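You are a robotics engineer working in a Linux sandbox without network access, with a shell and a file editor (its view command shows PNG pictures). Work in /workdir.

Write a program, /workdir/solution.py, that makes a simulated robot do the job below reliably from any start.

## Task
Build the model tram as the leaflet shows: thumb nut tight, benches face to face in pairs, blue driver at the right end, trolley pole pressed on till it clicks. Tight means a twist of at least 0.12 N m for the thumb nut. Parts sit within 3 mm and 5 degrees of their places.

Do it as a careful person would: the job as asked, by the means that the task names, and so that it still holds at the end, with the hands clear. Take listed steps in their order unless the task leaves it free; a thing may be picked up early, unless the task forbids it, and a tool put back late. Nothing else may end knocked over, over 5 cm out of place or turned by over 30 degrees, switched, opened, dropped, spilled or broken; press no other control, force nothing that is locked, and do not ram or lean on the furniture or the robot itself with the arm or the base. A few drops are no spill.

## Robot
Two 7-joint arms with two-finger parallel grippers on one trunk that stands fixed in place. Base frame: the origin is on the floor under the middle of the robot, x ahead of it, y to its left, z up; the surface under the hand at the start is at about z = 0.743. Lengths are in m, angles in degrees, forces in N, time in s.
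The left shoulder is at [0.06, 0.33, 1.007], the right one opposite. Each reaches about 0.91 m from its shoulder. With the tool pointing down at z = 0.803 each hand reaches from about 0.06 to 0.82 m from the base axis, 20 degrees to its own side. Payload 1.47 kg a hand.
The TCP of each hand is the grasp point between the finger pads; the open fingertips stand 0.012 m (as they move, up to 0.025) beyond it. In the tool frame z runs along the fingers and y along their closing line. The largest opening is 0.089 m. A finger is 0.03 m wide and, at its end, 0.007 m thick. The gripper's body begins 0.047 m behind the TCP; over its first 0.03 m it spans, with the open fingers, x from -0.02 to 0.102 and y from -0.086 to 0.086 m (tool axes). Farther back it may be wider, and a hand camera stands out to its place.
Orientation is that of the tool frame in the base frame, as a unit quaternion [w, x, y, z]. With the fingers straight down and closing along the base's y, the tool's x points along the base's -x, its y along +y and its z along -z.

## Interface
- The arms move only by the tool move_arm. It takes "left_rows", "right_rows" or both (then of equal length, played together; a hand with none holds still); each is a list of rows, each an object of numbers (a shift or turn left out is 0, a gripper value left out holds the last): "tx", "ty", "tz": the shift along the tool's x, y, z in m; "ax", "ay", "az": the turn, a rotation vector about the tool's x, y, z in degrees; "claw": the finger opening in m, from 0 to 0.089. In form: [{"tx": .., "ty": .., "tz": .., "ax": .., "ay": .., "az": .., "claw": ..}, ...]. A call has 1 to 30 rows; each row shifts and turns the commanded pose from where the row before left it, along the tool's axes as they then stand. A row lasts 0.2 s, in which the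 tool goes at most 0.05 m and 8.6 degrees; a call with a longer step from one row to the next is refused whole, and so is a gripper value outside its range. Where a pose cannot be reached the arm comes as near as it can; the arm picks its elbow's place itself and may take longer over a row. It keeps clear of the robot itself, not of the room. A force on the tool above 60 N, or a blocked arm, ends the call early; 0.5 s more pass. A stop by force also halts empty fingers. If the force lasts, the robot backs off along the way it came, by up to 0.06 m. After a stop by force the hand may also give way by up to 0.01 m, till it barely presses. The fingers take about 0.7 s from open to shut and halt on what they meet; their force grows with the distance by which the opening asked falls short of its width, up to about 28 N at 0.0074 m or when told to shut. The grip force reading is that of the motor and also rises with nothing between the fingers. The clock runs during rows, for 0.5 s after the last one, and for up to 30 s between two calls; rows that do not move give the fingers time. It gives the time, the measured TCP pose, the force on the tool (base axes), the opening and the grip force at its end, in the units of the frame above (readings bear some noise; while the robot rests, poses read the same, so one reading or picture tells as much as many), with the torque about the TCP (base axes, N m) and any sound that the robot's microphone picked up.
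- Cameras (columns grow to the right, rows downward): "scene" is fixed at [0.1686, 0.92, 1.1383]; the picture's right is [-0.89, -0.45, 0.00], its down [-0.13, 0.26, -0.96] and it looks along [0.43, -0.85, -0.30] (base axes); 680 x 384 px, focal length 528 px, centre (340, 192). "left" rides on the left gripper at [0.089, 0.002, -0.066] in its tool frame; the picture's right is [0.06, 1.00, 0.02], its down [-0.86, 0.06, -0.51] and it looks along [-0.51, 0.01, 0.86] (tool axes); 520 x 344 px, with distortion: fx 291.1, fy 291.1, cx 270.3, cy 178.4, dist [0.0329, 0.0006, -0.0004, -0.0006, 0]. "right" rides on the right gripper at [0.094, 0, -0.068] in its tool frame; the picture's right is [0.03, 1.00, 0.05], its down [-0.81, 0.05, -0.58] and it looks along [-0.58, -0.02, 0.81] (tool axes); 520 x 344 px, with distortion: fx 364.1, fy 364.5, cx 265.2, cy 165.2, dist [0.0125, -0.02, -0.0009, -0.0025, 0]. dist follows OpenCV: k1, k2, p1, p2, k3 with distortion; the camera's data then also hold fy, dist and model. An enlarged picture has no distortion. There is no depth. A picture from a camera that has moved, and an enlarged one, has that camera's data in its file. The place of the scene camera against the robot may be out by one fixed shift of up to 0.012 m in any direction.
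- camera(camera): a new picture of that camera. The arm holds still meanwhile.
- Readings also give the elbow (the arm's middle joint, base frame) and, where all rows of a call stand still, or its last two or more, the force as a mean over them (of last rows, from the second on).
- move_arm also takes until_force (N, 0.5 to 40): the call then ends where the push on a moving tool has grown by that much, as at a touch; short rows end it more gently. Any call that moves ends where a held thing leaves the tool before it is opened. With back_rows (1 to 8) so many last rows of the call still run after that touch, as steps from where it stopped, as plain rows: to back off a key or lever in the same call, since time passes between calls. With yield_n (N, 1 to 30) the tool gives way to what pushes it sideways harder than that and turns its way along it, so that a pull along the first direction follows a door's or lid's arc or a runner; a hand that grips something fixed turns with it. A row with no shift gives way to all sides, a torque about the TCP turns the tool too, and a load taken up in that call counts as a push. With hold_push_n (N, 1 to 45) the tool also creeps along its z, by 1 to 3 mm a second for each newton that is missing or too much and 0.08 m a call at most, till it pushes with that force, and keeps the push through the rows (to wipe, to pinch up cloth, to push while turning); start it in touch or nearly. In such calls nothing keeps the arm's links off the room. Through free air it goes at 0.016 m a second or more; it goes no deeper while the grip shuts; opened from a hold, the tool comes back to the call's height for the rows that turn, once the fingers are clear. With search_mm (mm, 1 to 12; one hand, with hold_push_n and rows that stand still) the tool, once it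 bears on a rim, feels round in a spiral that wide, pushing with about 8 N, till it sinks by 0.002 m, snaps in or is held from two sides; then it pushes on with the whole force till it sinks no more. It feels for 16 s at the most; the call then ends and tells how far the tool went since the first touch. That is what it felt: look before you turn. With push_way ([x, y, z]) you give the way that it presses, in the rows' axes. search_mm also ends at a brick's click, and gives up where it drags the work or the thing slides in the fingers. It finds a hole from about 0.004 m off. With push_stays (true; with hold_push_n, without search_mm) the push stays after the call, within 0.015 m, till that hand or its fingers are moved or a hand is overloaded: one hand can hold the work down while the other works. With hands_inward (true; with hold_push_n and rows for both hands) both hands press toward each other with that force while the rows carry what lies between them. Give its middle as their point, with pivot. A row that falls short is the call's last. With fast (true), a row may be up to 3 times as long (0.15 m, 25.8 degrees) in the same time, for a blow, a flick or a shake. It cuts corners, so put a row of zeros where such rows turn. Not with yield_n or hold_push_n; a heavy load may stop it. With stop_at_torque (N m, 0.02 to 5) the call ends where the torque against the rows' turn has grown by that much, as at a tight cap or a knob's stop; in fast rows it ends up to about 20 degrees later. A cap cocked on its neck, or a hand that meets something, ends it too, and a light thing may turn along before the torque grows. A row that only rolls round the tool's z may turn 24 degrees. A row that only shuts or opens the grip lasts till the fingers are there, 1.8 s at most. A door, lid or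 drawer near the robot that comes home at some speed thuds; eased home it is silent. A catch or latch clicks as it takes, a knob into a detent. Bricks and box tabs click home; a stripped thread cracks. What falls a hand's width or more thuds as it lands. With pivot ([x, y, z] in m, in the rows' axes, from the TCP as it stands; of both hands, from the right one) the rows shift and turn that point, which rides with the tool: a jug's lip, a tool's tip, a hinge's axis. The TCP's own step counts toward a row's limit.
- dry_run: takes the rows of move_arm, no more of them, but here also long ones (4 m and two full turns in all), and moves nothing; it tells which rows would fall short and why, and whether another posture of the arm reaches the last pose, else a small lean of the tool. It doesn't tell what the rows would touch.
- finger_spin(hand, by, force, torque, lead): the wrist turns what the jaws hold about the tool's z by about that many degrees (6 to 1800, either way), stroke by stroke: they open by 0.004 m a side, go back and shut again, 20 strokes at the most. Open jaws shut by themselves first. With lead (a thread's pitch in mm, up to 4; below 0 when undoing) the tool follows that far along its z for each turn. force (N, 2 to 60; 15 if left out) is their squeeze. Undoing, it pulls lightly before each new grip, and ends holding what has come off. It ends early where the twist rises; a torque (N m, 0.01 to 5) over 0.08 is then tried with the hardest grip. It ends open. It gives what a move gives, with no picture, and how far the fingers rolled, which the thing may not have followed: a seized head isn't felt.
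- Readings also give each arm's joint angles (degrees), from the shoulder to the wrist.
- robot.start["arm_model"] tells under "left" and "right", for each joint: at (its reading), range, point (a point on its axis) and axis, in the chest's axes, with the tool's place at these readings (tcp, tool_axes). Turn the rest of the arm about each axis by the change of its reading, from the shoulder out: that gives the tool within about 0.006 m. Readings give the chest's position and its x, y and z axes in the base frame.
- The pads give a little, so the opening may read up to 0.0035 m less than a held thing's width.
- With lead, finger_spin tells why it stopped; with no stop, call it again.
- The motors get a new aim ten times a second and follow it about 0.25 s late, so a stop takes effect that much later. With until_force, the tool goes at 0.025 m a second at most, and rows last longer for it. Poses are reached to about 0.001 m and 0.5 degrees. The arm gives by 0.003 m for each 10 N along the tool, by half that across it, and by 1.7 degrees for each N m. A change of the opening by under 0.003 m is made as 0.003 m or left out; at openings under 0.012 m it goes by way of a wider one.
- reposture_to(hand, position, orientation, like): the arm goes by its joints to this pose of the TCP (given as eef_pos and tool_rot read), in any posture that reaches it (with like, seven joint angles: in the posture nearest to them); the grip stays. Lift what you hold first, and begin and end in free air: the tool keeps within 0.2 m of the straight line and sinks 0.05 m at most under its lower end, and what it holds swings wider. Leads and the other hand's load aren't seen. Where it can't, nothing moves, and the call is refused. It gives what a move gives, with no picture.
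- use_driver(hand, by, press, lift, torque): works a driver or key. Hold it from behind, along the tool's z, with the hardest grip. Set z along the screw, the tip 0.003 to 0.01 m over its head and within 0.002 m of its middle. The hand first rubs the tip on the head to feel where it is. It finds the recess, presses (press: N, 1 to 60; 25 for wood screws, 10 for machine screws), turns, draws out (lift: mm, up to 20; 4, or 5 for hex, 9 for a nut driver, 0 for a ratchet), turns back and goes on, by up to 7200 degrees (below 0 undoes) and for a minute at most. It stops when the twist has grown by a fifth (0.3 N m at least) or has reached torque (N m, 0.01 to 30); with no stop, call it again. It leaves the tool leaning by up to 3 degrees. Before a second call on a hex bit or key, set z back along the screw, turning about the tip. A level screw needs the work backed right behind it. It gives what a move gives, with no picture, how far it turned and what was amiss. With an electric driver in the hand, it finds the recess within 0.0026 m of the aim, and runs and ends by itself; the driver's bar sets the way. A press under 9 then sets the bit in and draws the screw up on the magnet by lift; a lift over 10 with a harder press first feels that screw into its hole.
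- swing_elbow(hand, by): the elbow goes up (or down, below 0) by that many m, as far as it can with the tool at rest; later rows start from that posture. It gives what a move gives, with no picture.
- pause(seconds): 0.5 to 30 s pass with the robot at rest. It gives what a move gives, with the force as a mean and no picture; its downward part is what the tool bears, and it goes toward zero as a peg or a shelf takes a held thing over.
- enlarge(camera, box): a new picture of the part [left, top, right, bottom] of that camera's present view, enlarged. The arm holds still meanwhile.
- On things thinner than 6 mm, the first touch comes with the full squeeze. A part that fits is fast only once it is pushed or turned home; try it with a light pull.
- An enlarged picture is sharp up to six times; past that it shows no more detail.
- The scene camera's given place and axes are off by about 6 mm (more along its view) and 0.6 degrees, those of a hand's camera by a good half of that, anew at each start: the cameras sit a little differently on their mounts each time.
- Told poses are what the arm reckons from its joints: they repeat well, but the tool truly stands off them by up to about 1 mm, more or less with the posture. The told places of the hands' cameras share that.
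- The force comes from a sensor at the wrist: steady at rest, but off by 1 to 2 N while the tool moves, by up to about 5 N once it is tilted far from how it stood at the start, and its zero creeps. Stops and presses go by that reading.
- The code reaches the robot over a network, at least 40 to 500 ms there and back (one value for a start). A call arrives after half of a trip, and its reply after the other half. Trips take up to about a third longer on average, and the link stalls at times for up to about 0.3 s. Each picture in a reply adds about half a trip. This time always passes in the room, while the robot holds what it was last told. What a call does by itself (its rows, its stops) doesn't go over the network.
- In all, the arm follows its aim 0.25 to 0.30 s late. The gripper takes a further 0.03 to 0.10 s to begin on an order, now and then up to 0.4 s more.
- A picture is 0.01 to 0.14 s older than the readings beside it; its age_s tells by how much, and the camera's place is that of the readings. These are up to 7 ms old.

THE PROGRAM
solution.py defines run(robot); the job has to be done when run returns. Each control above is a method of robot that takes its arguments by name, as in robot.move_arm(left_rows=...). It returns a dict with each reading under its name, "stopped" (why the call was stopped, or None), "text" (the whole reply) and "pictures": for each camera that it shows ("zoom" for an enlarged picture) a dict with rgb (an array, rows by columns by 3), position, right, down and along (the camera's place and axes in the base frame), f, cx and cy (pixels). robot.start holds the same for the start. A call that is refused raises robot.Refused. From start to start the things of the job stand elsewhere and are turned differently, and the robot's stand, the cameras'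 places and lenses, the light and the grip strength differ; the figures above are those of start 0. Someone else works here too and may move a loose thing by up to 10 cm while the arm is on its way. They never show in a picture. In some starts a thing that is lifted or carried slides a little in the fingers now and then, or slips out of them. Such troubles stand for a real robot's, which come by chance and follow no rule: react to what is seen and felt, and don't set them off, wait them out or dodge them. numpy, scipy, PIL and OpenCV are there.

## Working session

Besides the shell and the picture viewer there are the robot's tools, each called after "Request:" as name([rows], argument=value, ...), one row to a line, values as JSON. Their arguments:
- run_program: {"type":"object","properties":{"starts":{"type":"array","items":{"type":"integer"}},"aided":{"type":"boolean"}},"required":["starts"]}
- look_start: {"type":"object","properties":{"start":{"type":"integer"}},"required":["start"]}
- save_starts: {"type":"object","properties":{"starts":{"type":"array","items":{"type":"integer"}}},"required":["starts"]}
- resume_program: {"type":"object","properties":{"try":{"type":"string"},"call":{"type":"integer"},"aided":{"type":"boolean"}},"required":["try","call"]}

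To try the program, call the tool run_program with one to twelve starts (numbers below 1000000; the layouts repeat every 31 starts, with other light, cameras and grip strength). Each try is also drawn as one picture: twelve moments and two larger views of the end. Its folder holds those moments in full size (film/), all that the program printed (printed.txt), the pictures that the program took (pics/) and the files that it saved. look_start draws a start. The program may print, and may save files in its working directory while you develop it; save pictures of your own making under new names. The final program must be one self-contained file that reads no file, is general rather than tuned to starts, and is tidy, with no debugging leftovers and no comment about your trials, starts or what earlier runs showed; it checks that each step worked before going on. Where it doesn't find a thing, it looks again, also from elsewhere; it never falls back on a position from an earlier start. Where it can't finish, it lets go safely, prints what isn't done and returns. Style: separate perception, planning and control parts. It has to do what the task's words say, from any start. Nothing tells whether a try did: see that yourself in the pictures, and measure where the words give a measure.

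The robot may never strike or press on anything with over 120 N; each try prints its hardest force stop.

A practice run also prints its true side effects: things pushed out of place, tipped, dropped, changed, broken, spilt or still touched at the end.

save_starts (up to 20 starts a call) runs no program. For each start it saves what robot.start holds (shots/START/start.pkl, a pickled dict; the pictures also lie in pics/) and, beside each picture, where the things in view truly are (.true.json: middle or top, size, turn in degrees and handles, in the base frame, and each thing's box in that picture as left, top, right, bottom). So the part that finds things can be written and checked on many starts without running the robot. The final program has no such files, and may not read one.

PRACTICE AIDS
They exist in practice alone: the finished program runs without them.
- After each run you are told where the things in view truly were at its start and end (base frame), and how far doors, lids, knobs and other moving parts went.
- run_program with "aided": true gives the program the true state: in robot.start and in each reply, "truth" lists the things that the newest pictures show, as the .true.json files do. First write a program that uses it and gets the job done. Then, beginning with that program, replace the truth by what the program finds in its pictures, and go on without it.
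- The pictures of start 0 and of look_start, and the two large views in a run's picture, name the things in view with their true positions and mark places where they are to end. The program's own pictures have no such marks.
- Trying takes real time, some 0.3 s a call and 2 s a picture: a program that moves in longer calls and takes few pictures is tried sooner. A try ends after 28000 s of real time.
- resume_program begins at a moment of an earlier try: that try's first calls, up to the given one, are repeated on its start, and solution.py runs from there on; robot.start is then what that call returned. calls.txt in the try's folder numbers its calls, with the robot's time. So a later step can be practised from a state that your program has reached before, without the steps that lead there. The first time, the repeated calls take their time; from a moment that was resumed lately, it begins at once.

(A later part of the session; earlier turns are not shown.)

```bash
cd /workdir; cat src/b_kit.py src/e_reach.py
```

```text
# ======================================================================================
# The kit: what the things look like, where they can be held, and where they belong
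# ======================================================================================

COLOURS = {
    'table': (67, 85, 66), 'red': (115, 40, 37), 'blue': (33, 49, 90), 'brown': (70, 42, 26),
    'yellow': (125, 86, 13), 'cream': (170, 162, 140), 'brass': (90, 65, 10), 'wood': (140, 108, 72),
    'black': (36, 36, 34), 'grey': (89, 90, 90), 'steel': (105, 105, 98), 'cobble': (100, 94, 85),
    'kerb': (46, 43, 38), 'white': (150, 146, 135), 'skin': (115, 90, 62), 'finger': (30, 29, 25),
    'stripe': (75, 48, 22),
}
PAINT = {name: number for number, name in enumerate(COLOURS)}
ENDS = (-1, 1)
ALONG_X, ALONG_Y = turn((0, 90, 0)), turn((-90, 0, 0))


def plinth_solids():
    solids = [block(260, 110, (0, 11.99), 'kerb'), block(260, 110, (11.97, 12), 'cobble'),
              block(60, (-55.4, -54), (1.5, 10), 'brass'), block(26, 20, (12, 40), 'black'),
              lathe([(6, 40), (6, 62.5), (4, 64)], 'steel')]
    for y in (-15, 15):
        solids.append(block(260, 2.6, (12, 15), 'kerb', (0, y)))
        for x, way in itertools.product((-32, 32), ENDS):
            solids.append(Solid([(x + way * dx, y + dy, z) for dy in (-3, 3) for dx, z in
                                 ((5.2, 15), (5.2, 16.5), (11, 22.5), (14, 22.5), (14, 15))], 'black'))
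    return solids


def wheelset_solids():
    solids = [rod(21.8, (12.5, 17.5), 'black', sides=20), rod(21.8, (-17.5, -12.5), 'black', sides=20),
              rod(12, 25, 'grey'), rod(4, 52, 'steel')]
    return [solid.moved(ALONG_Y) for solid in solids]


def truck_solids():
    solids = [block(108, 50, (16, 20), 'black'), rod(6.8, (16, 20))]
    for end in ENDS:
        solids += [block(108, 5.3, (0, 16), 'black', (0, end * 22.35)), rod(6, (20, 24.5), 'black', (end * 39, 0)),
                   lathe([(6, 24.5), (4, 26)], 'steel', (end * 39, 0))]
    return solids


def floor_solids():
    solids = [block(220, 58, (0, 3), 'red'), block(220, 58, (3, 8), 'wood'), rod(6.6, (0, 8))]
    for end in ENDS:
        solids += [block(16.8, 24.8, (3, 8), at=(end * 24, 0)), block(16.8, 24.8, (3, 8), at=(end * 54, 0)),
                   rod(12.8, (3, 8), at=(end * 74, 0)), block(22.7, 48.7, (3, 8), at=(end * 95, 0)),
                   block(132.7, 10.7, (3, 8), at=(0, end * 21)), rod(6.6, (0, 8), at=(end * 39, 0))]
    return solids


def nut_solids():
    return [rod(12, (0, 4), 'brass'), rod(20.76, (4, 13), 'brass', sides=12).moved(turn(Z * 15)), rod(6.6, (0, 13))]


def bench_solids():
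    return [block(15.7, 23.8, (0.8, 12.7), 'brown'), block((-7.8, -4.3), 23.7, (12.7, 28.4), 'brown'),
            block((-4.3, 7.7), 22.9, (12.7, 14.6), 'red'), block(12, 20, (0, 0.8), 'brown')]


def figure_solids(paint):
    return [lathe([(12, 0), (12, 22.3), (5.4, 27.3)], paint), lathe([(11.9, 35.6), (9.2, 39)], paint),
            lathe([(5.2, 27.3), (9, 29.9), (10.4, 32.5), (9, 35.6)], 'skin')]


def side_solids():
    wall = (-3, 1)
    return [block(132, 10, (0, 4.8), 'yellow'), block(132, wall, (4.8, 26.5), 'yellow'),
            block(132, wall, (48, 56), 'cream'), block(132, (-3.4, -2), (22.5, 26.3), 'stripe'),
            *[block(4.8, wall, (26.5, 48), 'cream', (post * 21.2, 0)) for post in range(-3, 4)]]


def cab_solids():
    front = (7, 11)
    solids = [block(22, 48, (0, 4), 'yellow'), block(front, 48, (0, 26.5), 'yellow'),
              block(front, 48, (48, 56), 'cream'), block((11, 11.4), 48, (22, 25.5), 'stripe'),
              rod(9, (11, 12.5), 'brass').moved(shift(z=15) @ ALONG_X)]
    for end in ENDS:
        wall = (0, end * 22)
        solids += [block(22, 4, (0, 26.5), 'yellow', wall), block(22, 4, (48, 56), 'cream', wall),
                   block(front, 4, (26.5, 48), 'cream', wall), block((-11, -7), 4, (26.5, 48), 'cream', wall),
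                   block(front, 4, (26.5, 48), 'cream', (0, end * 8))]
    return solids


def roof_solids():
    plug = np.vstack([block(198, 33.7, (0, 6)).points, block(202.7, 38.3, (2.6, 6)).points])
    return [Solid(plug, 'grey'), block(224, 55.8, (6, 13), 'grey'), block(135, 29, (13, 20.6), 'cream'),
            block(139, 32.3, (20.6, 22.6), 'grey'), lathe([(5.7, 22.6), (5.7, 29.5), (3.8, 31)], 'brass'),
            *[block(12.6, 26.5, (8, 13), at=(end * 94, 0)) for end in ENDS]]


def box_solids():
    return [block(11.9, 25.8, (0, 16.2), 'red'), block(12.1, 20.2, (5.4, 14.5), 'white')]


POLE_ROD = shift(z=13.25) @ turn((0, -61.2, 0))


def pole_solids():
    return [lathe([(24, 0.1), (24, 11.3), (23.2, 13), (5, 15)], 'black', sides=24),
            rod(2.1, (3, 69.1), 'brass', sides=12).moved(POLE_ROD),
            rod(5.9, 2.2, 'brass', sides=12).moved(POLE_ROD @ shift(z=69.1) @ ALONG_Y)]


RACK_SLOTS = [shift(0, end * 22, 4) for end in ENDS]


def rack_solids():
    return [block(150, 76, (0, 9), 'wood'), *[block(132.6, 10.6, (0, 5)).moved(slot) for slot in RACK_SLOTS]]


def leaflet_shape(ys):
    """The sloping leaflet as a flight of steps; its lower edge runs along y."""
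    return Shape([block((x, 210), ys, (0, 1.7 * (x + 10)), 'white') for x in range(0, 170, 10)])


def finger_solids():
    """One finger and its links; the origin is at the tip of its pad, z runs toward the tip."""
    links = np.vstack([block(28, (2, 16), (-40, -34)).points, block(28, (-8, 54), (-75, -62)).points])
    return [block(29, (0, 2), (-36, -0.5), 'finger'), block(31, (2, 7.1), (-37, 0), 'finger'),
            block(16, (7.1, 14), (-45, -8.2), 'finger'), Solid(links, 'finger')]


SHAPES = {kind: Shape(solids) for kind, solids in {
    'plinth': plinth_solids(), 'wheelset': wheelset_solids(), 'truck': truck_solids(), 'floor': floor_solids(),
    'nut': nut_solids(), 'bench': bench_solids(), 'driver': figure_solids('blue'),
    'passenger': figure_solids('red'), 'side': side_solids(), 'cab': cab_solids(), 'roof': roof_solids(),
    'box': box_solids(), 'pole': pole_solids(), 'rack': rack_solids(),
    'tray': [block(81, 54, (0, 6), 'wood')], 'peg': [block(40, 44, (0, 7.6), 'wood'), rod(5.6, (7.6, 14.5), 'wood')],
    'finger': finger_solids(),
}.items()}


def stocked_rack(*ways):
    """The rack with a side in each slot for which a turn is given."""
    sides = [Body('side', slot @ turn(Z * way)) for slot, way in zip(RACK_SLOTS, ways) if way is not None]
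    return Assembly([Body('rack', np.eye(4)), *sides])


def scaled(shape, scale):
    return Shape([solid.moved(np.diag([scale, scale, 1, 1])) for solid in shape.solids])


SHAPES['full rack'] = stocked_rack(0, 180)
VARIANTS = {
    'full rack': [stocked_rack(*ways) for ways in itertools.product((0, 180), repeat=2)],
    'rack': [stocked_rack(*ways) for ways in itertools.product((0, 180, None), repeat=2) if None in ways],
    **{kind: [scaled(SHAPES[kind], scale) for scale in (0.88, 0.94, 1, 1.06, 1.12)] for kind in ('tray', 'peg')},
}
COUNTS = {'plinth': 1, 'floor': 1, 'roof': 1, 'side': 2, 'rack': 1, 'full rack': 1, 'truck': 1, 'tray': 1, 'cab': 2,
          'peg': 1, 'wheelset': 2, 'pole': 1, 'bench': 4, 'box': 2, 'nut': 1, 'driver': 1, 'passenger': 1}
FIXTURES = ('leaflet', 'rack', 'tray', 'peg', 'stray')
FIGURES = ('driver', 'passenger')
ROUND = ('nut', *FIGURES)
ONE_WAY = ('bench', 'side', 'cab', 'pole')
SQUAT = ('nut', 'bench', 'box')

# The directions of a fallen part that may point up, in the order of how hard it is to right the part from there.
LYING_UPS = {
    'truck': [Y, unit(0.24 * Y - Z)], 'floor': [-Z], 'roof': [unit(0.59 * Y - Z)], 'nut': [X, -Z], 'driver': [X],
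    'passenger': [X], 'bench': [-X, Y, -Y, X], 'cab': [X, -X, Y, -Y, -Z], 'box': [Y, X, -Z],
    'side': [unit(Y + 0.04 * Z), unit(-Y + 0.07 * Z)],
}


def usual_ups(kind):
    """The directions of a thing that point up while it rests in its usual way."""
    return [unit(np.array([0.17, end, 0.02])) for end in ENDS] if kind == 'pole' else [Z]


def faces(kind):
    return usual_ups(kind) + LYING_UPS.get(kind, [])


def resting(kind, up, yaw, spot):
    """The pose of a thing that rests with its middle over a spot."""
    shape, pose = SHAPES[kind], turn(Z * yaw) @ turn(swing(up, Z))
    return shift(*(spot - np.r_[apply(pose, shape.middle)[:2], apply(pose, shape.hull)[:, 2].min()])) @ pose


def likenesses(kind):
    """The turns that leave a part as it is."""
    if kind in ROUND:
        return [turn(Z * angle) for angle in range(0, 360, 30)]
    if kind == 'wheelset':
        return [turn(Z * end) @ turn(Y * roll) for end in (0, 180) for roll in range(0, 360, 15)]
    return [np.eye(4)] if kind in ONE_WAY else [np.eye(4), turn(Z * 180)]


def releases(kind, up):
    """The poses, against one at rest, in which a part may be let go, with their costs; squat parts tip home."""
    rest, found = resting(kind, up, 0, np.zeros(3)), {}
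    tilts = [20 * end * axis for end in ENDS for axis in (X, Y) if kind in SQUAT]
    for tilt, likeness in itertools.product([np.zeros(3), *tilts], likenesses(kind)):
        pose = turn(tilt) @ rest @ likeness
        pose = shift(z=-Body(kind, pose).hull[:, 2].min()) @ pose
        found.setdefault(tuple(pose[2, :3].round(2)), (norm(tilt) / 4, inv(rest) @ pose))
    return list(found.values())


def at_rest(body, level):
    """A fitted pose, spun level where the part is round, and put on the table where it is all but there."""
    pose, shape = body.pose, body.shape
    if body.kind in ROUND and (body.kind in FIGURES or abs(pose[2, 2]) < 0.9):
        pose = pose @ turn(Z * heading(pose[2]))
    if body.kind == 'wheelset':
        pose = pose @ turn(Y * heading(pose[2, [2, 0]]))
    if apply(pose, shape.hull)[:, 2].min() > level + 2.5:
        return pose
    if pose[2, 2] > 0 and norm(pose[2, :2]) * shape.radius < 1.5:
        pose = nudge(pose, np.r_[0, 0, 0, swing(pose[:3, 2], Z)], body.middle)
    return shift(z=level - apply(pose, shape.hull)[:, 2].min()) @ pose


def sits_at(body, place):
    """Whether a part is well within the allowed distance and angle of a place."""
    miss = gap(inv(place) @ body.pose, np.eye(4), body.shape.middle)
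    counted = (1, 1, 0) if body.kind in ROUND else (1, 0, 1) if body.kind == 'wheelset' else (1, 1, 1)
    return norm(miss[:3]) < 2.5 and norm(miss[3:] * counted) < 4


# Where a face tells a thing's front from its back: the marked strip and a plain one, as (xs, y, zs).
MARKS = {
    'plinth': ((np.linspace(-26, 26, 27), -55, (4, 6, 8)), (np.r_[-100:-40:4, 40:100:4], -55, (4, 6, 8))),
    'side': ((np.linspace(-55, 55, 40), -3, (23.7, 24.7)), (np.linspace(-55, 55, 40), -3, (15, 18))),
}
ABOUT_FACE = {'plinth': turn(Z * 180), 'side': shift(y=-2) @ turn(Z * 180)}

AROUND = [apply(turn(Z * angle), Y) for angle in range(0, 180, 30)]


def across(width, axes, xs=(0,), ys=(0,), zs=(0,)):
    """Where fingers can take a part: the points between the pads, their closing lines, and the width there."""
    return [(np.array(point), axis, width) for *point, axis in itertools.product(xs, ys, zs, axes)]


PINCHES = {
    'plinth': across(20, [Y], zs=[33]) + across(26, [X], zs=[33]),
    'wheelset': across(52, [Y]) + across(21.8, [X], ys=(-15, 15)),
    'truck': across(50, [Y], (0, -40, 40), zs=(6, 13)) + across(20, [Z], (-44, 44), (-21, 21), [10]),
    'floor': across(58, [Y], (0, -45, 45, -85, 85), zs=[4]) + across(8, [Z], (-74, 74), (-25, 25), [4]),
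    'nut': across(20.3, AROUND, zs=(5, 8.5, 12)),
    'bench': across(24, [Y], [-3], zs=[13]) + across(24, [Y], [-6], zs=[19]) + across(24, [Y], [6], zs=[11])
    + across(16, [X], ys=(0, -8, 8), zs=[10]),
    **dict.fromkeys(FIGURES, across(12, AROUND, zs=(17, 21)) + across(39, [Z], zs=[19.5])),
    'side': across(4, [Y], (0, -42, 42), [-1], [47]) + across(56, [Z], (0, -42, 42, -58, 58), [-1], [28])
    + across(10, [Y], (-42, 42), zs=[2.4]),
    'cab': across(48, [Y], zs=(8, 21, 48)) + across(22, [X], ys=(-19, 19), zs=(8, 21, 48)),
    'roof': across(56, [Y], (0, -40, 40, -80, 80), zs=[9]) + across(38.3, [Y], (0, -40, 40), zs=[2.3])
    + across(7, [Z], (-45, 45), (-24, 24), [9.5]) + across(6, AROUND, zs=[28.3]),
    'box': across(26, [Y], zs=[10]) + across(26, [Y], (-4.5, 4.5), zs=(1.5, 14.7)) + across(12, [X], ys=(0, -8, 8), zs=(4, 11)),
    'pole': [(apply(POLE_ROD, Z * along), POLE_ROD[:3, 0], 2.3) for along in (28, 40, 47)],
}

# The grip from above with which a part is built in: where the fingertips end, and the width along y.
SEATING_GRIPS = {
    'wheelset': ((0, 0, -7), 52), 'truck': ((0, 0, 6), 50), 'floor': ((0, 0, 1.3), 58), 'nut': ((0, 0, 5), 20.3),
    'bench': ((0, 0, 7.5), 24), 'driver': ((7.5, 0, 12), 12), 'passenger': ((7.5, 0, 12), 12),
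    'side': ((0, -1, 35), 4), 'cab': ((0, 0, 22), 48), 'roof': ((0, 0, 4), 56), 'box': ((0, 0, 7.5), 26),
    'pole': ((5, 0, 3), 24),
}

# How high above its seat a part stays till it is turned or pressed home.
LOOSE_HEIGHTS = {'nut': 6.2, 'pole': 1.5}

# Free spots on the plinth where a fingertip can hold it down.
PLINTH_CORNERS = list(itertools.product((-123, 123), (-48, 48), [12]))


def is_grip_usable(kind, slip):
    """Whether the fingers still clear a part's neighbours after it slid by a step, in the tool's axes."""
    return abs(slip[0]) < (3.5 if kind in ROUND else 7) and slip[2] > -2 and abs(slip[4]) < 10


def either_way(*edges):
    return list(itertools.product(*[[(edge, slant), (-edge, slant)] for edge, slant in edges]))


# A foot enters its pocket aslant. Each way of entry lists the edges that lead, in their order, with their slants.
ENTRIES = {
    'bench': either_way((12 * Y, 7), (8 * X, 10)), 'side': either_way((66 * X, 1.5), (-5 * Y, 12)),
    'cab': either_way((24 * Y, 3.5), (11 * X, 8)), 'box': either_way((13 * Y, 6.5), (6 * X, 13)),
    **dict.fromkeys(FIGURES, [((6 * X, 14),), *either_way((6 * Y, 14))]),
}


def slanted(entry, offsets=(0, 0), shares=(1, 1)):
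    """A part's pose against its seat, with each leading edge moved outward and dipped by a share of its slant."""
    pose, corner = np.eye(4), np.zeros(3)
    for (edge, slant), offset, share in zip(entry, offsets, shares):
        pose = shift(*offset * unit(edge)) @ pose @ turn(np.cross(Z, unit(edge)) * slant * share)
        corner = corner + edge
    return shift(*corner) @ pose @ shift(*-corner)


@dataclass(eq=False)
class Seat:
    """Where a part belongs: its pose on an earlier part, and how far it slides down into it."""
    name: str
    kind: str
    base: str
    pose: np.ndarray
    depth: float


def facing(x, y, z, way):
    return shift(x, y, z) @ turn(Z * (0 if way > 0 else 180))


# The leaflet's steps in their order; x runs to the right for one who reads the plinth's nameplate.
SEATS = [
    Seat('left wheelset', 'wheelset', 'plinth', shift(-32, 0, 26), 9),
    Seat('right wheelset', 'wheelset', 'plinth', shift(32, 0, 26), 9),
    Seat('truck', 'truck', 'plinth', shift(z=24), 24),
    Seat('floor', 'floor', 'truck', shift(z=20), 20),
    Seat('thumb nut', 'nut', 'floor', shift(z=8), 12),
    *[Seat(f'bench {number}', 'bench', 'floor', facing(x, 0, 3, way), 5)
      for number, (x, way) in enumerate(((-54, 1), (-24, -1), (24, 1), (54, -1)), 1)],
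    Seat('driver', 'driver', 'floor', facing(74, 0, 3, 1), 5),
    Seat('passenger', 'passenger', 'floor', facing(-74, 0, 3, -1), 5),
    Seat('near side', 'side', 'floor', facing(0, -21, 3, 1), 5),
    Seat('far side', 'side', 'floor', facing(0, 21, 3, -1), 5),
    Seat('right cab', 'cab', 'floor', facing(95, 0, 3, 1), 5),
    Seat('left cab', 'cab', 'floor', facing(-95, 0, 3, -1), 5),
    Seat('roof', 'roof', 'floor', shift(z=53), 6),
    Seat('right destination box', 'box', 'roof', shift(94, 0, 8), 5),
    Seat('left destination box', 'box', 'roof', shift(-94, 0, 8), 5),
    Seat('trolley pole', 'pole', 'roof', shift(z=22.6), 8.4),
]


# ======================================================================================
# Planning: what an arm reaches, and ways that keep the hand off things
# ======================================================================================

SIDES = {'left': 1, 'right': -1}
OTHER = {'left': 'right', 'right': 'left'}
WIDEST = 88.5
DOWN = np.diag([1.0, -1.0, -1.0, 1.0])


def shoulder(side):
    return np.array([60.0, 330.0 * SIDES[side], 1007.0])


class Posture:
    """How an arm with its elbow up stands for each of an array of tool poses."""
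    UPPER, FORE, FORE_KINK, OFFSET, HAND = 297.7, 351.2, np.radians(12.75), 76.0, 247.0

    def __init__(self, poses, side):
        along = poses[..., :3, 2]
        flange = poses[..., :3, 3] - self.HAND * along - shoulder(side)
        outward = unit(np.cross(along, np.cross(Z, flange)))
        for _ in range(6):
            wrist = flange - self.OFFSET * outward
            length = np.clip(norm(wrist), 100, self.UPPER + self.FORE - 0.01)[..., None]
            dip = np.arccos((length ** 2 + self.FORE ** 2 - self.UPPER ** 2) / (2 * length * self.FORE))
            way, hinge = unit(wrist), unit(np.cross(Z, wrist))
            self.forearm = way * np.cos(dip + self.FORE_KINK) + np.cross(hinge, way) * np.sin(dip + self.FORE_KINK)
            axis = np.cross(self.forearm, along)
            sense = np.where(dot(axis, hinge) < -0.1, -1.0, 1.0)
            outward = unit(outward + 1.5 * unit(np.cross(along, axis * sense)))
        self.wrist, self.stretch = wrist + shoulder(side), norm(wrist)
        self.bend = (sense * np.degrees(np.arccos(np.clip(dot(self.forearm, along), -1, 1))))[..., 0]
        self.roll = heading((dot(poses[..., :3, 0], outward), dot(poses[..., :3, 1], outward)))[..., 0]
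        self.twist = heading((dot(axis * sense, hinge), dot(axis * sense, np.cross(hinge, self.forearm))))[..., 0]

    @property
    def strain(self):
        """Zero in comfort, growing toward the arm's limits, and infinite past them."""
        def past(value, easy, limit):
            return np.maximum(0, (value - easy) / (limit - easy))

        shares = np.array([past(self.stretch, 615, 647), past(self.stretch, 260, 170),
                           past(np.abs(self.roll), 125, 165), past(self.bend, 125, 160)])
        return np.where(shares.max(0) < 1, 3 * (shares ** 2).sum(0) + 3 * np.minimum(1, past(self.bend, 22, 5)), np.inf)


def within_reach(poses, side):
    """Tool poses drawn in toward the shoulder as far as the arm's length asks."""
    posture, poses = Posture(poses, side), poses.copy()
    poses[..., :2, 3] -= unit((posture.wrist - shoulder(side))[..., :2]) * np.maximum(0, posture.stretch - 644)[..., None]
    return poses


def tip_length(opening):
    """How far the fingertips stand beyond the TCP."""
    return np.sqrt(54.7 ** 2 - (opening / 2 - 9.4) ** 2) - 29.7


def fingers_at(tool, opening):
    return [Body('finger', tool @ turn((0, 0, angle)) @ shift(0, opening / 2, tip_length(opening)))
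            for angle in (0, 180)]


def lean_and_yaw(pose, side, roll=None):
    """A tool's lean off the vertical, and its yaw counted on from the middle of the wrist's range."""
    lean = swing(-Z, pose[:3, 2])
    posture = Posture(pose, side)
    near = heading(posture.wrist - shoulder(side)) + (posture.roll if roll is None else roll)
    return np.r_[lean[:2], near + wrap(heading((turn(-lean) @ pose)[:3, 0]) - near)]


def sweep(start, goal, side, roll):
    """Poses on the straight line between two, turning the way that the wrist allows."""
    first, last = np.r_[start[:3, 3], lean_and_yaw(start, side, roll)], np.r_[goal[:3, 3], lean_and_yaw(goal, side)]
    count = int(max(norm((last - first)[:3]) / 40, norm((last - first)[3:]) / 8)) + 2
    return np.array([shift(*p[:3]) @ turn((*p[3:5], 0)) @ turn(Z * p[5]) @ DOWN
                     for p in np.linspace(first, last, count)])


class Hand:
    """The room that a gripper takes at an opening: as a shape, and as points on fingers, body and wrist."""
    BODY = [block((-22, 30), 106, (-80, -47), 'white'), block(74, 106, (-150, -80), 'white'),
            block((-57, -31), 32, (-122, -80), 'finger'), block((73, 113), 40, (-102, -62), 'finger'),
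            Solid([(x, y, z) for x, z in ((37, -120), (37, -140), (85, -90), (85, -105)) for y in (-9, 9)], 'finger')]
    WRIST = rod(96, (-295, -150), 'white', sides=8)

    def __init__(self, opening):
        pieces = [[solid.moved(finger.pose) for finger in fingers_at(np.eye(4), opening)]
                  for solid in SHAPES['finger'].solids]
        self.shape = Shape([*sum(pieces, []), *self.BODY, self.WRIST])
        self.fingers = np.vstack([solid.skin(4) for solid in sum(pieces[:3], [])])
        self.body = np.vstack([solid.skin(14) for solid in pieces[3] + self.BODY])
        self.wrist = self.WRIST.skin(30)


@functools.cache
def hand_at(opening):
    return Hand(min(opening, WIDEST))


def waiting_pose(table, side):
    """Where a hand waits while the other one works: as far out to its side as walls allow."""
    spots = [np.r_[apply(turn(Z * SIDES[side] * angle), X * 370)[:2] + shoulder(side)[:2], table.level + 230]
             for angle in range(55, -5, -5)]
    return shift(*next((spot for spot in spots if table.wall_gap(spot) > 110), spots[-1])) @ DOWN


class Terrain:
    """The heights of the things on the table, each spread sideways by a few margins."""
    CELL, CORNER, CELLS = 2.0, np.array([0.0, -1000.0]), np.array([700, 1000])
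    TALLEST_LOOSE = 60.0

    def __init__(self, table, bodies):
        self.table = table
        self.other_hand = {side: waiting_pose(table, other)[:2, 3] + (20, 0) for side, other in OTHER.items()}
        self.top = np.full(self.CELLS[::-1], table.level, np.float32)
        pieces = [apply(body.pose, solid.points) for body in bodies for solid in body.shape.solids if solid.paint]
        for points in sorted(pieces, key=lambda points: points[:, 2].max()):
            cv2.fillConvexPoly(self.top, cv2.convexHull(self.cells(points)), float(points[:, 2].max()))
        self.spread = {margin: cv2.dilate(self.top, np.ones((margin + 1,) * 2, np.uint8)) for margin in (2, 8, 22)}

    def cells(self, points):
        return np.clip(np.rint((points[..., :2] - self.CORNER) / self.CELL), 0, self.CELLS - 1).astype(np.int32)

    def height(self, points, margin=2):
        cells = self.cells(points)
        return self.spread[margin][cells[..., 1], cells[..., 0]]

    def above(self, points, margin):
        return (points[..., 2] - self.height(points, margin)).min(-1)

    def free_radius(self, points):
        empty = cv2.distanceTransform((self.top < self.table.level + 1).astype(np.uint8), cv2.DIST_L2, 5)
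        cells = self.cells(points)
        return np.minimum(self.CELL * empty[cells[..., 1], cells[..., 0]], self.table.edge_gap(points) - 25)

    def headroom(self, poses, opening, side, margins=(2, 8)):
        """How far tool poses could sink before hand or forearm meet something; far below zero where they cannot be."""
        below, beside = self._room(poses, opening, side, margins)
        return np.where(beside > 0, below, -1000)

    def _room(self, poses, opening, side, margins):
        """The room below hand and forearm, and beside them toward the walls and the other hand."""
        hand, posture = hand_at(round(opening)), Posture(poses, side)
        ring = np.array([(0, 0, -55), *[apply(turn(Z * angle), (55, 0, -35)) for angle in range(0, 360, 45)]])
        arm = np.concatenate([apply_each(poses, hand.wrist),
                              *[(posture.wrist - back * posture.forearm)[..., None, :] + ring for back in (0, 90, 180)]], -2)
        body = apply_each(poses, hand.body)
        below = np.min([self.above(apply_each(poses, hand.fingers), margins[0]),
                        self.above(body, margins[1]) - 5, self.above(arm, 22) - 10], 0)
        beside = np.min([self.table.wall_gap(body).min(-1) + 10, self.table.wall_gap(arm).min(-1) - 15,
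                         *[norm(points[..., :2] - self.other_hand[side]).min(-1) - 115 for points in (body, arm)]], 0)
        return below, beside

    def route(self, arm, goal):
        """Poses from an arm's present one to a goal that rise just enough to pass over things; None if there is no way."""
        poses, opening, load = sweep(arm.aim, goal, arm.side, arm.roll), arm.opening, arm.load
        room, beside = self._room(poses, opening, arm.side, (22, 22))
        lowest = apply_each(poses @ load.pose, load.shape.skin) if load else apply_each(poses, hand_at(round(opening)).fingers)
        if load:
            room = np.minimum(room, self.above(lowest, 22))
        if len(poses) > 2:
            room = np.minimum(room, lowest[..., 2].min(-1) - self.table.level - self.TALLEST_LOOSE)
        if room.min() < -250 or beside.min() < min(0, beside[0]) - 5:
            return None
        needed = maximum_filter1d(poses[:, 2, 3] - room + 14, 3)
        arch = np.minimum(np.maximum.accumulate(needed), np.maximum.accumulate(needed[::-1])[::-1])
        poses[:, 2, 3] = np.maximum(poses[:, 2, 3], arch)
        poses = within_reach(poses, arm.side)
        return [poses[0], *poses, poses[-1], goal]
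```

```bash
cd /workdir; cat src/d_fallen.py; sed -n 1,255p src/a_geometry.py | grep -n "class \|def " ; cat dev/drop.py dev/log.py; sed -n '/^class Table/,$p' src/d_detect.py
```

```text
# ======================================================================================
# Perception: finding a part that may lie any way, as after a fall
# ======================================================================================

@functools.cache
class Portraits:
    """What shows of a part from directions all around: evenly spread points, their paints, and its area."""

    def __init__(self, kind):
        shape, rises = SHAPES[kind], np.degrees(np.arcsin(np.linspace(-0.997, 0.997, 300)))
        frames = np.array([turn(Z * 137.5 * k) @ turn(Y * (90 - rise)) for k, rise in enumerate(rises)])[:, :3, :3]
        cell, shots = shape.radius / 32, []
        grid = pixel_grid((-36 * cell,) * 2, (36 * cell,) * 2, cell).reshape(-1, 2)
        for frame in frames:
            eye, rays = shape.middle + 280 * frame[:, 2], unit(grid @ frame[:, :2].T - 280 * frame[:, 2])
            depth, _, paint = shape.cast(eye, rays)
            hits = np.flatnonzero(np.isfinite(depth))
            some = hits[np.linspace(0, len(hits) - 1, 120).astype(int)]
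            shots.append((eye + rays[some] * depth[some, None], paint[some], len(hits) * cell ** 2))
        self.shape, self.directions = shape, frames[:, :, 2]
        self.points, self.paints, self.areas = map(np.array, zip(*shots))

    def explained_areas(self, poses, view, lead):
        """How much more of a view the part would explain at each pose, given each paint's lead in each pixel."""
        toward_eye = (view.eye - apply_each(poses, self.shape.middle[None])) @ poses[:, :3, :3]
        shot = (toward_eye[:, 0] @ self.directions.T).argmax(1)
        pixels = view.project(apply_each(poses, self.points[shot]))
        column, row = np.moveaxis(np.clip(np.rint(pixels), 0, view.size - 1).astype(int), -1, 0)
        return (lead[self.paints[shot], row, column] * view.shows(pixels)).mean(1) * self.areas[shot]


def centred(shape, middles, turns):
    """The poses of a shape with its middle at some points."""
    poses = np.tile(np.eye(4), (len(middles), 1, 1))
    poses[:, :3, :3], poses[:, :3, 3] = turns.as_matrix(), middles - turns.apply(shape.middle)
    return poses


def likely_poses(evidences, kind, spot, spread):
    """Lets many random poses around a spot climb to where they explain most; returns the best ones, all different."""
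    portraits, shape, random = Portraits(kind), SHAPES[kind], np.random.default_rng(0)
    turns = Rotation.from_quat(random.normal(size=(3000, 4)))
    middles = spot + random.uniform(-spread, spread, (len(turns), 3)) * (1, 1, 0.5)
    for scale, kept in zip(np.geomspace(1, 0.08, 14), np.geomspace(600, 60, 14).astype(int)):
        stride, count = scale * (4 + shape.radius / 12), 6000 // len(turns)
        steps = random.normal(size=(count, len(turns), 6)) * (np.arange(count) > 0)[:, None, None]
        parent = np.tile(np.arange(len(turns)), count)
        middles = middles[parent] + stride * steps[..., :3].reshape(-1, 3)
        turns = Rotation.from_rotvec(0.25 * scale * steps[..., 3:].reshape(-1, 3)) * turns[parent]
        poses = centred(shape, middles, turns)
        scores = sum(portraits.explained_areas(poses, evidence.view, evidence.blurred_lead(shape.paints, spot, stride / 2))
                     for evidence in evidences).reshape(count, -1)
        best = np.argsort(-scores.max(0))[:kept]
        best += scores.argmax(0)[best] * scores.shape[1]
        middles, turns = middles[best], turns[best]
    distinct = []
    for pose in centred(shape, middles, turns):
        if not any(norm(gap(pose @ likeness, other, shape.middle)) < 25 for other in distinct for likeness in likenesses(kind)):
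            distinct.append(pose)
    return distinct[:8]


def find_in_any_pose(evidences, kind, spot, spread):
    """The part that views from several sides show near a spot and that is not known yet, or None."""
    def is_real(sighting):
        skin = apply(sighting.body.pose, sighting.body.shape.skin)
        return sighting.is_sound and not any(
            sighting.body.is_same(other) or (other.shape.distance(apply(inv(other.pose), skin)) < -1.2).mean() > 0.03
            for other in evidences[0].known if other.kind not in FIXTURES)

    def best_of(poses):
        sightings = [Sighting(evidences, Body(kind, pose), ANY_POSE / 2) for pose in poses]
        return max(sightings, key=lambda sighting: sighting.score + is_real(sighting))

    pose, middle = best_of(likely_poses(evidences, kind, spot, spread)).body.pose, SHAPES[kind].middle
    best = best_of([pose @ shift(*middle) @ turn(half_turn) @ shift(*-middle) for half_turn in 180 * np.eye(4, 3)] + [pose])
    return best.body if is_real(best) else None


def clues(evidence, kind, table):
    """The spots where a view best suggests a part of some kind, with the share of it that each would make up."""
    view, shape = evidence.view, SHAPES[kind]
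    lead = np.maximum(evidence.lead[np.unique(shape.paints)].max(0), 0) * evidence.within
    pixel = view.pixel_size(view.on_level(view.centre, table.level))
    share = cv2.GaussianBlur(lead, (0, 0), 0.35 * np.sqrt(np.median(Portraits(kind).areas)) / pixel)
    found = []
    while len(found) < 4 and share.max() > 0.1:
        _, strength, _, (column, row) = cv2.minMaxLoc(share)
        distance = min(evidence.depth[row, column], norm(view.on_level((column, row), table.level) - view.eye))
        found.append((strength, view.eye + view.rays((column, row)) * (distance - 10)))
        cv2.circle(share, (column, row), int((shape.radius + 10) / pixel), 0, -1)
    return [(strength, spot) for strength, spot in found if table.edge_gap(spot) > -10]
28:def shift(x=0.0, y=0.0, z=0.0):
34:def turn(rotvec):
40:def rotvec_of(pose):
44:def apply(pose, points):
48:def apply_each(poses, points):
52:def nudge(pose, step, about=None):
58:def gap(pose, origin, point=(0, 0, 0)):
63:def norm(v):
67:def dot(a, b):
71:def unit(v):
75:def wrap(angle):
79:def heading(v):
83:def angle_between(a, b):
87:def swing(a, b):
95:class Solid:
98:    def __init__(self, points, paint, group=0):
101:    def moved(self, pose, group=0):
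104:    def skin(self, spacing):
114:    def faces_and_edges(self):
124:def span(extent):
128:def block(xs, ys, zs, paint=None, at=(0, 0)):
133:def lathe(profile, paint=None, at=(0, 0), sides=16):
140:def rod(diameter, zs, paint=None, at=(0, 0), sides=16):
144:class Shape:
147:    def __init__(self, solids):
166:    def skin(self):
169:    def cast(self, eye, rays):
195:    def outline(self, eye):
201:    def distance(self, points):
208:class Assembly(Shape):
211:    def __init__(self, members):
216:class Body:
219:    def __init__(self, kind, pose, shape=None):
223:    def at(self, pose):
226:    def members(self):
231:    def is_same(self, other):
235:    def middle(self):
239:    def hull(self):
242:    def surroundings(self, margin):
246:def cast(bodies, eye, rays):
# dev only: lets go of a carried part at a random point, once for each seat, to practise the recovery
_D={'rng':None,'done':set(),'seat':None}
_travel=Arm.travel
def _dropping_travel(arm,poses,table):
    rng=_D['rng']=_D['rng'] or np.random.default_rng(int(abs(table.level*1000)))
    if arm.load and _D['seat'] and _D['seat'] not in _D['done']:
        _D['done'].add(_D['seat'])
        if rng.random()<DROP_RATE:
            k=int(rng.integers(3,len(poses)+1)) if len(poses)>3 else len(poses); part=list(poses[:k])
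            if k>3: _travel(arm,part[:-2],table); part=part[-2:]
            if rng.random()<.5: part[-1]=shift(z=10)@part[-1]@turn(rng.uniform(-15,15,3)*(1,1,0))
            rows=rows_through(arm.aim,part,25)+[{}]*3; rows[max(0,len(rows)-6)]['claw']=min(.088,arm.opening/1000+.02); arm.aim=part[-1]
            arm.play(rows); log('DROPPED',arm.load.kind,arm.carried.middle.round(),k,len(poses)); arm.stopped='left the tool'; arm.check_grip()
    _travel(arm,poses,table)
Arm.travel=_dropping_travel
DROP_RATE=0.4
_wrap(Job,'advance',before=lambda j,s:_D.update(seat=s.name))


# ---------------- dev logging ----------------
import pickle, time, traceback, sys, base64, zlib
np.set_printoptions(precision=2,suppress=True,linewidth=220)
_L={'n':0,'t':0,'views':[],'truth':{}}
def log(*a): print(f"[{_L['n']} {_L['t']:.0f}s]",*a,file=_L['f'],flush=True)
class Proxy:
    def __init__(s,r): s._r=r; s.start=r.start; s.Refused=r.Refused
    def __getattr__(s,name):
        def call(**k):
            _L['n']+=1
            try: r=getattr(s._r,name)(**k)
            except s.Refused as e: log('REFUSED',name,e); raise
            _L['t']=r.get('time_s',_L['t']); tr=r.get('truth'); _L['last']=r
            if tr: _L['truth']=tr; _L['truths'].append((_L['n'],tr))
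            std=('time_s','left_','right_','chest','truth','left joints allow','right joints allow')
            extra=[l for l in r['text'].splitlines() if l.strip() and not l.startswith(std)]
            if name in('finger_spin',) or name=='dry_run' and 'every row is in reach' not in r['text'] or name=='move_arm' and (r['stopped'] and 'until_force' not in k and 'stop_at_torque' not in k or any(w in ' '.join(extra) for w in ('heard','reach','left the','leant','search','slid'))): log('   <',name,' | '.join(extra)[:420])
            if name=='reposture_to': log('   reposture',k['hand'],np.round(k['like']),'from',_L['job'].rig.arms[k['hand']].joints.round(),'to',np.round(r[k['hand']+'_joint angles']),'miss',1000*(np.array(r[k['hand']+'_eef_pos'])-k['position']),extra)
            if 'right_elbow' in r: _L['elbow']=min(_L.get('elbow',0),r['right_elbow'][1])
            if 'hold_push_n' in k: log('   < pushed',k['hold_push_n'],*[(r[s+'_ft_force'],r[s+'_eef_pos'][2]) for s in SIDES if s+'_rows' in k])
            return r
        return call
def _wrap(cls,name,before=None,after=None):
    old=getattr(cls,name)
    def new(*a,**k):
        if before: before(*a,**k)
        r=old(*a,**k)
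        if after: after(r,*a,**k)
        return r
    setattr(cls,name,new)
def _pack(b): return b and (b.kind,b.pose,None if b.shape is SHAPES.get(b.kind) else [(s.points,s.paint) for s in b.shape.solids],b.examined)
def _unpack(p):
    if not p: return None
    b=Body(p[0],p[1],p[2] and Shape([Solid(*s) for s in p[2]])); b.examined=p[3]; return b
def _state(job):
    w=job.world; t=w.table
    return dict(loose=[_pack(b) for b in w.loose],model={k:_pack(b) for k,b in w.model.items()},reserved=[_pack(b) for b in w.reserved],table=(t.level,t.frame,t.low,t.high,_pack(t.leaflet)),
      arms={s:dict(aim=a.aim,correction=a.correction,green=a.green,load=_pack(a.load),width=a.width) for s,a in job.rig.arms.items()})
def _restore(job,st):
    w=job.world; t=w.table; w.loose=[_unpack(p) for p in st['loose']]; w.model={k:_unpack(p) for k,p in st['model'].items()}; w.reserved=[_unpack(p) for p in st['reserved']]
    t.level,t.frame,t.low,t.high,l=st['table']; t.leaflet=_unpack(l)
    for s,d in st['arms'].items(): job.rig.arms[s].__dict__.update(d); job.rig.arms[s].load=_unpack(d['load'])
def _pic(v,a,*_):
    v.n=_L['n']; _L['views'].append(dict(n=v.n,side=a.side,f=v.f,cx=v.centre[0]+.5,cy=v.centre[1]+.5,pose=v.pose,tool=a.pose,opening=a.opening,green=v.green,tag=sys._getframe(2).f_code.co_name,state=_state(_L['job']),truth=_L['truth']))
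_wrap(Arm,'picture',after=_pic)
def _fit(r,f,body,views,*a,**k):
    who=sys._getframe(2).f_code.co_name
    if who!='__init__':
        g=gap(f.pose,body.pose,body.shape.middle); log(f'    fit {who} {body.kind} q={f.quality:.2f} n={f.count}',f.axes.T@g)
_wrap(Fit,'__init__',after=_fit)
_wrap(World,'note',before=lambda w,b: log('    note',b.kind,b.middle.round(),round(heading(b.pose[:,0])),b.pose[2,:3]))
_wrap(Job,'__init__',after=lambda r,j,*a: _L.update(job=j))
_wrap(Job,'carry_out',before=lambda j,p,seat=None: p and log('PLAN',seat and seat.name,p.side,p.body.kind,p.body.middle.round(),f'skew {p.skew} cost {p.cost:.1f} w{p.width} lean {angle_between((p.body.pose@p.grip)[:3,2],-Z):.0f}','up',p.body.pose[2,:3].round(1),'seat' if p.goal is None else 'handover' if p.onward else f'{p.goal[:3,3].round()} {p.goal[2,:3].round(1)} to {angle_between((p.goal@p.grip)[:3,2],-Z):.0f}'))
_wrap(Job,'recover',before=lambda j,s: log('SETBACK',s[-1],len(s)))
_wrap(Job,'advance',before=lambda j,s: _L['states'].__setitem__(_L['n'],_state(j)))
_wrap(Hands,'_height',after=lambda r,h,a,s: log(f'  HEIGHT {s.name} {r:.2f} F',a.force,'T',a.torque,'off',apply(inv(h.world.place_of(s)),a.carried.pose[:3,3])))
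_wrap(Hands,'_grasp',after=lambda r,h,a,p: log(f'  grasp {a.opening:.1f}/{p.width}',gap(a.load.pose,inv(p.grip)),a.force))
_wrap(Arm,'settle',after=lambda r,a,g,t=3: t>1 and log('    settled',gap(a.pose,g),'offset',a.offset))
_wrap(Eyes,'_calibrate',after=lambda r,e,a,f: log('CAL',a.side,round(r,2),gap(a.correction,np.eye(4))))
_wrap(Table,'outline',after=lambda r,T: log('TABLE',round(heading(T.frame[:,0]),1),T.frame[:2,3],T.low,T.high,T.leaflet and T.leaflet.middle))
_wrap(Arm,'twist',before=lambda a,*_,**k: setattr(a,'_f',a.force),after=lambda r,a,an,*_,**k: (k or an==4) and log('    spun',a.pose[:3,3],round(a.opening,1),a._f,a.force,a.torque,a.roll,a.stopped and a.stopped[:17],_L['last'][OTHER[a.side]+'_ft_force']))
_wrap(Arm,'feel',after=lambda r,a,g,s,f=4: a.load and s<2 and log('    felt',r,f'{a.pose[2,3]-g[2,3]:.2f} above goal; xy',(a.pose-g)[:2,3],'F',a.force))
_wrap(Hands,'_slip_in',after=lambda r,h,a,s,e,l: log('    slipped in: F',a.force,'at',apply(inv(h.world.place_of(s)),a.carried.pose[:3,3])))
_wrap(Eyes,'_pin_down',after=lambda r,e,k,s,sp,kn: (log('  PIN',k,s.round(),round(sp),r and (r.middle.round(),r.pose[2,:3].round(2)),round(_L.get('score',0),2)),_L['pins'].append(([v['n'] for v in _L['views'][-3:]],k,s,sp,[_pack(b) for b in kn],_pack(r)))))
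_wrap(Sighting,'__init__',after=lambda r,s,*a,**k: _L.update(score=s.score))
_ms=mark_strength
def mark_strength(*a):
    r=_ms(*a); log('    mark',a[1].kind,r); return r
_run=run
def run(robot):
    _L.update(f=open('log.txt','w'),states={},n=0,views=[],truths=[],pins=[]); t0=time.time()
    try:
        if 'STATE' in globals():
            _L['n']=STATE_N; job=Job(Proxy(robot)); _restore(job,pickle.loads(zlib.decompress(base64.b64decode(STATE))))
            if 'experiment' in globals(): experiment(job)
            else:
                try:
                    for seat in SEATS:
                        if seat.name not in job.world.model: job.persist(functools.partial(job.advance,seat))
                except GiveUp as e: print('Giving up',e)
                job.finish()
        else: _run(Proxy(robot))
    except Exception:
        log(traceback.format_exc()); print(traceback.format_exc()[-1200:])
    finally:
        log('END real',round(time.time()-t0),'cpu',round(time.process_time()),'elbow',_L.get('elbow'))
        pickle.dump(_L['views'],open('views.pkl','wb')); pickle.dump(_L['states'],open('states.pkl','wb')); pickle.dump(_L['pins'],open('pins.pkl','wb'))
class Table:
    """The table's height and outline, and the leaflet on it, as far as wide views have shown them."""

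    def __init__(self, level):
        self.level, self.shots, self.leaflet = level, [], None
        self.frame, self.low, self.high = shift(250), np.array([0, -500]), np.array([600, 500])

    def add(self, evidence):
        bare = stout(evidence.table, 6)
        border, rim = bare & grown(~np.pad(bare, 1), 1)[1:-1, 1:-1], bare & grown(~bare & evidence.open, 1)
        self.shots.append((evidence.view, evidence.table.astype(np.uint8), {'border': border, 'rim': rim}))

    def _points(self, which):
        points = np.vstack([view.on_level(np.argwhere(masks[which])[:, ::-1], self.level) for view, _, masks in self.shots])
        points = points[norm(points[:, :2]) < 1500]
        return points[np.unique(np.rint(points / 5), axis=0, return_index=True)[1]]

    def _showed(self, points):
        """Whether the table's top showed at any point of each row of points."""
        return np.any([view.sample(view.project(points), bare) * view.shows(view.project(points))
                       for view, bare, _ in self.shots], (0, 2))

    def outline(self):
        rim = self._points('rim')
        self.frame = straight_edge(rim[rim[:, 0] < 600])
        local = apply(inv(self.frame), self._points('border'))
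        self.low, self.high = np.r_[0, local[:, 1].min()], local[:, :2].max(0)
        rim = rim[self.edge_gap(rim) > 60]
        before_leaflet = rim[~self._showed(rim[:, None] + np.outer(range(30, 180, 10), X))]
        self.leaflet = self._leaflet(straight_edge(before_leaflet)) if len(before_leaflet) > 30 else None

    def _leaflet(self, frame):
        """The leaflet with its lower edge in a frame; it reaches both ways to where the table showed."""
        ys = np.arange(-480, 481, 2)
        bare = ys[self._showed(apply(frame, [[(x, y, 0) for x in (20, 30, 40)] for y in ys]))]
        return Body('leaflet', frame, leaflet_shape((bare[bare < 0].max(initial=ys[0]), bare[bare > 0].min(initial=ys[-1]))))

    def wall_gap(self, points):
        """How far points are from the lines of the side and back edges, where walls may stand."""
        local = apply(inv(self.frame), points)
        return np.minimum((self.high - local[..., :2]).min(-1), local[..., 1] - self.low[1])

    def edge_gap(self, points):
        return np.minimum(self.wall_gap(points), apply(inv(self.frame), points)[..., 0])
```

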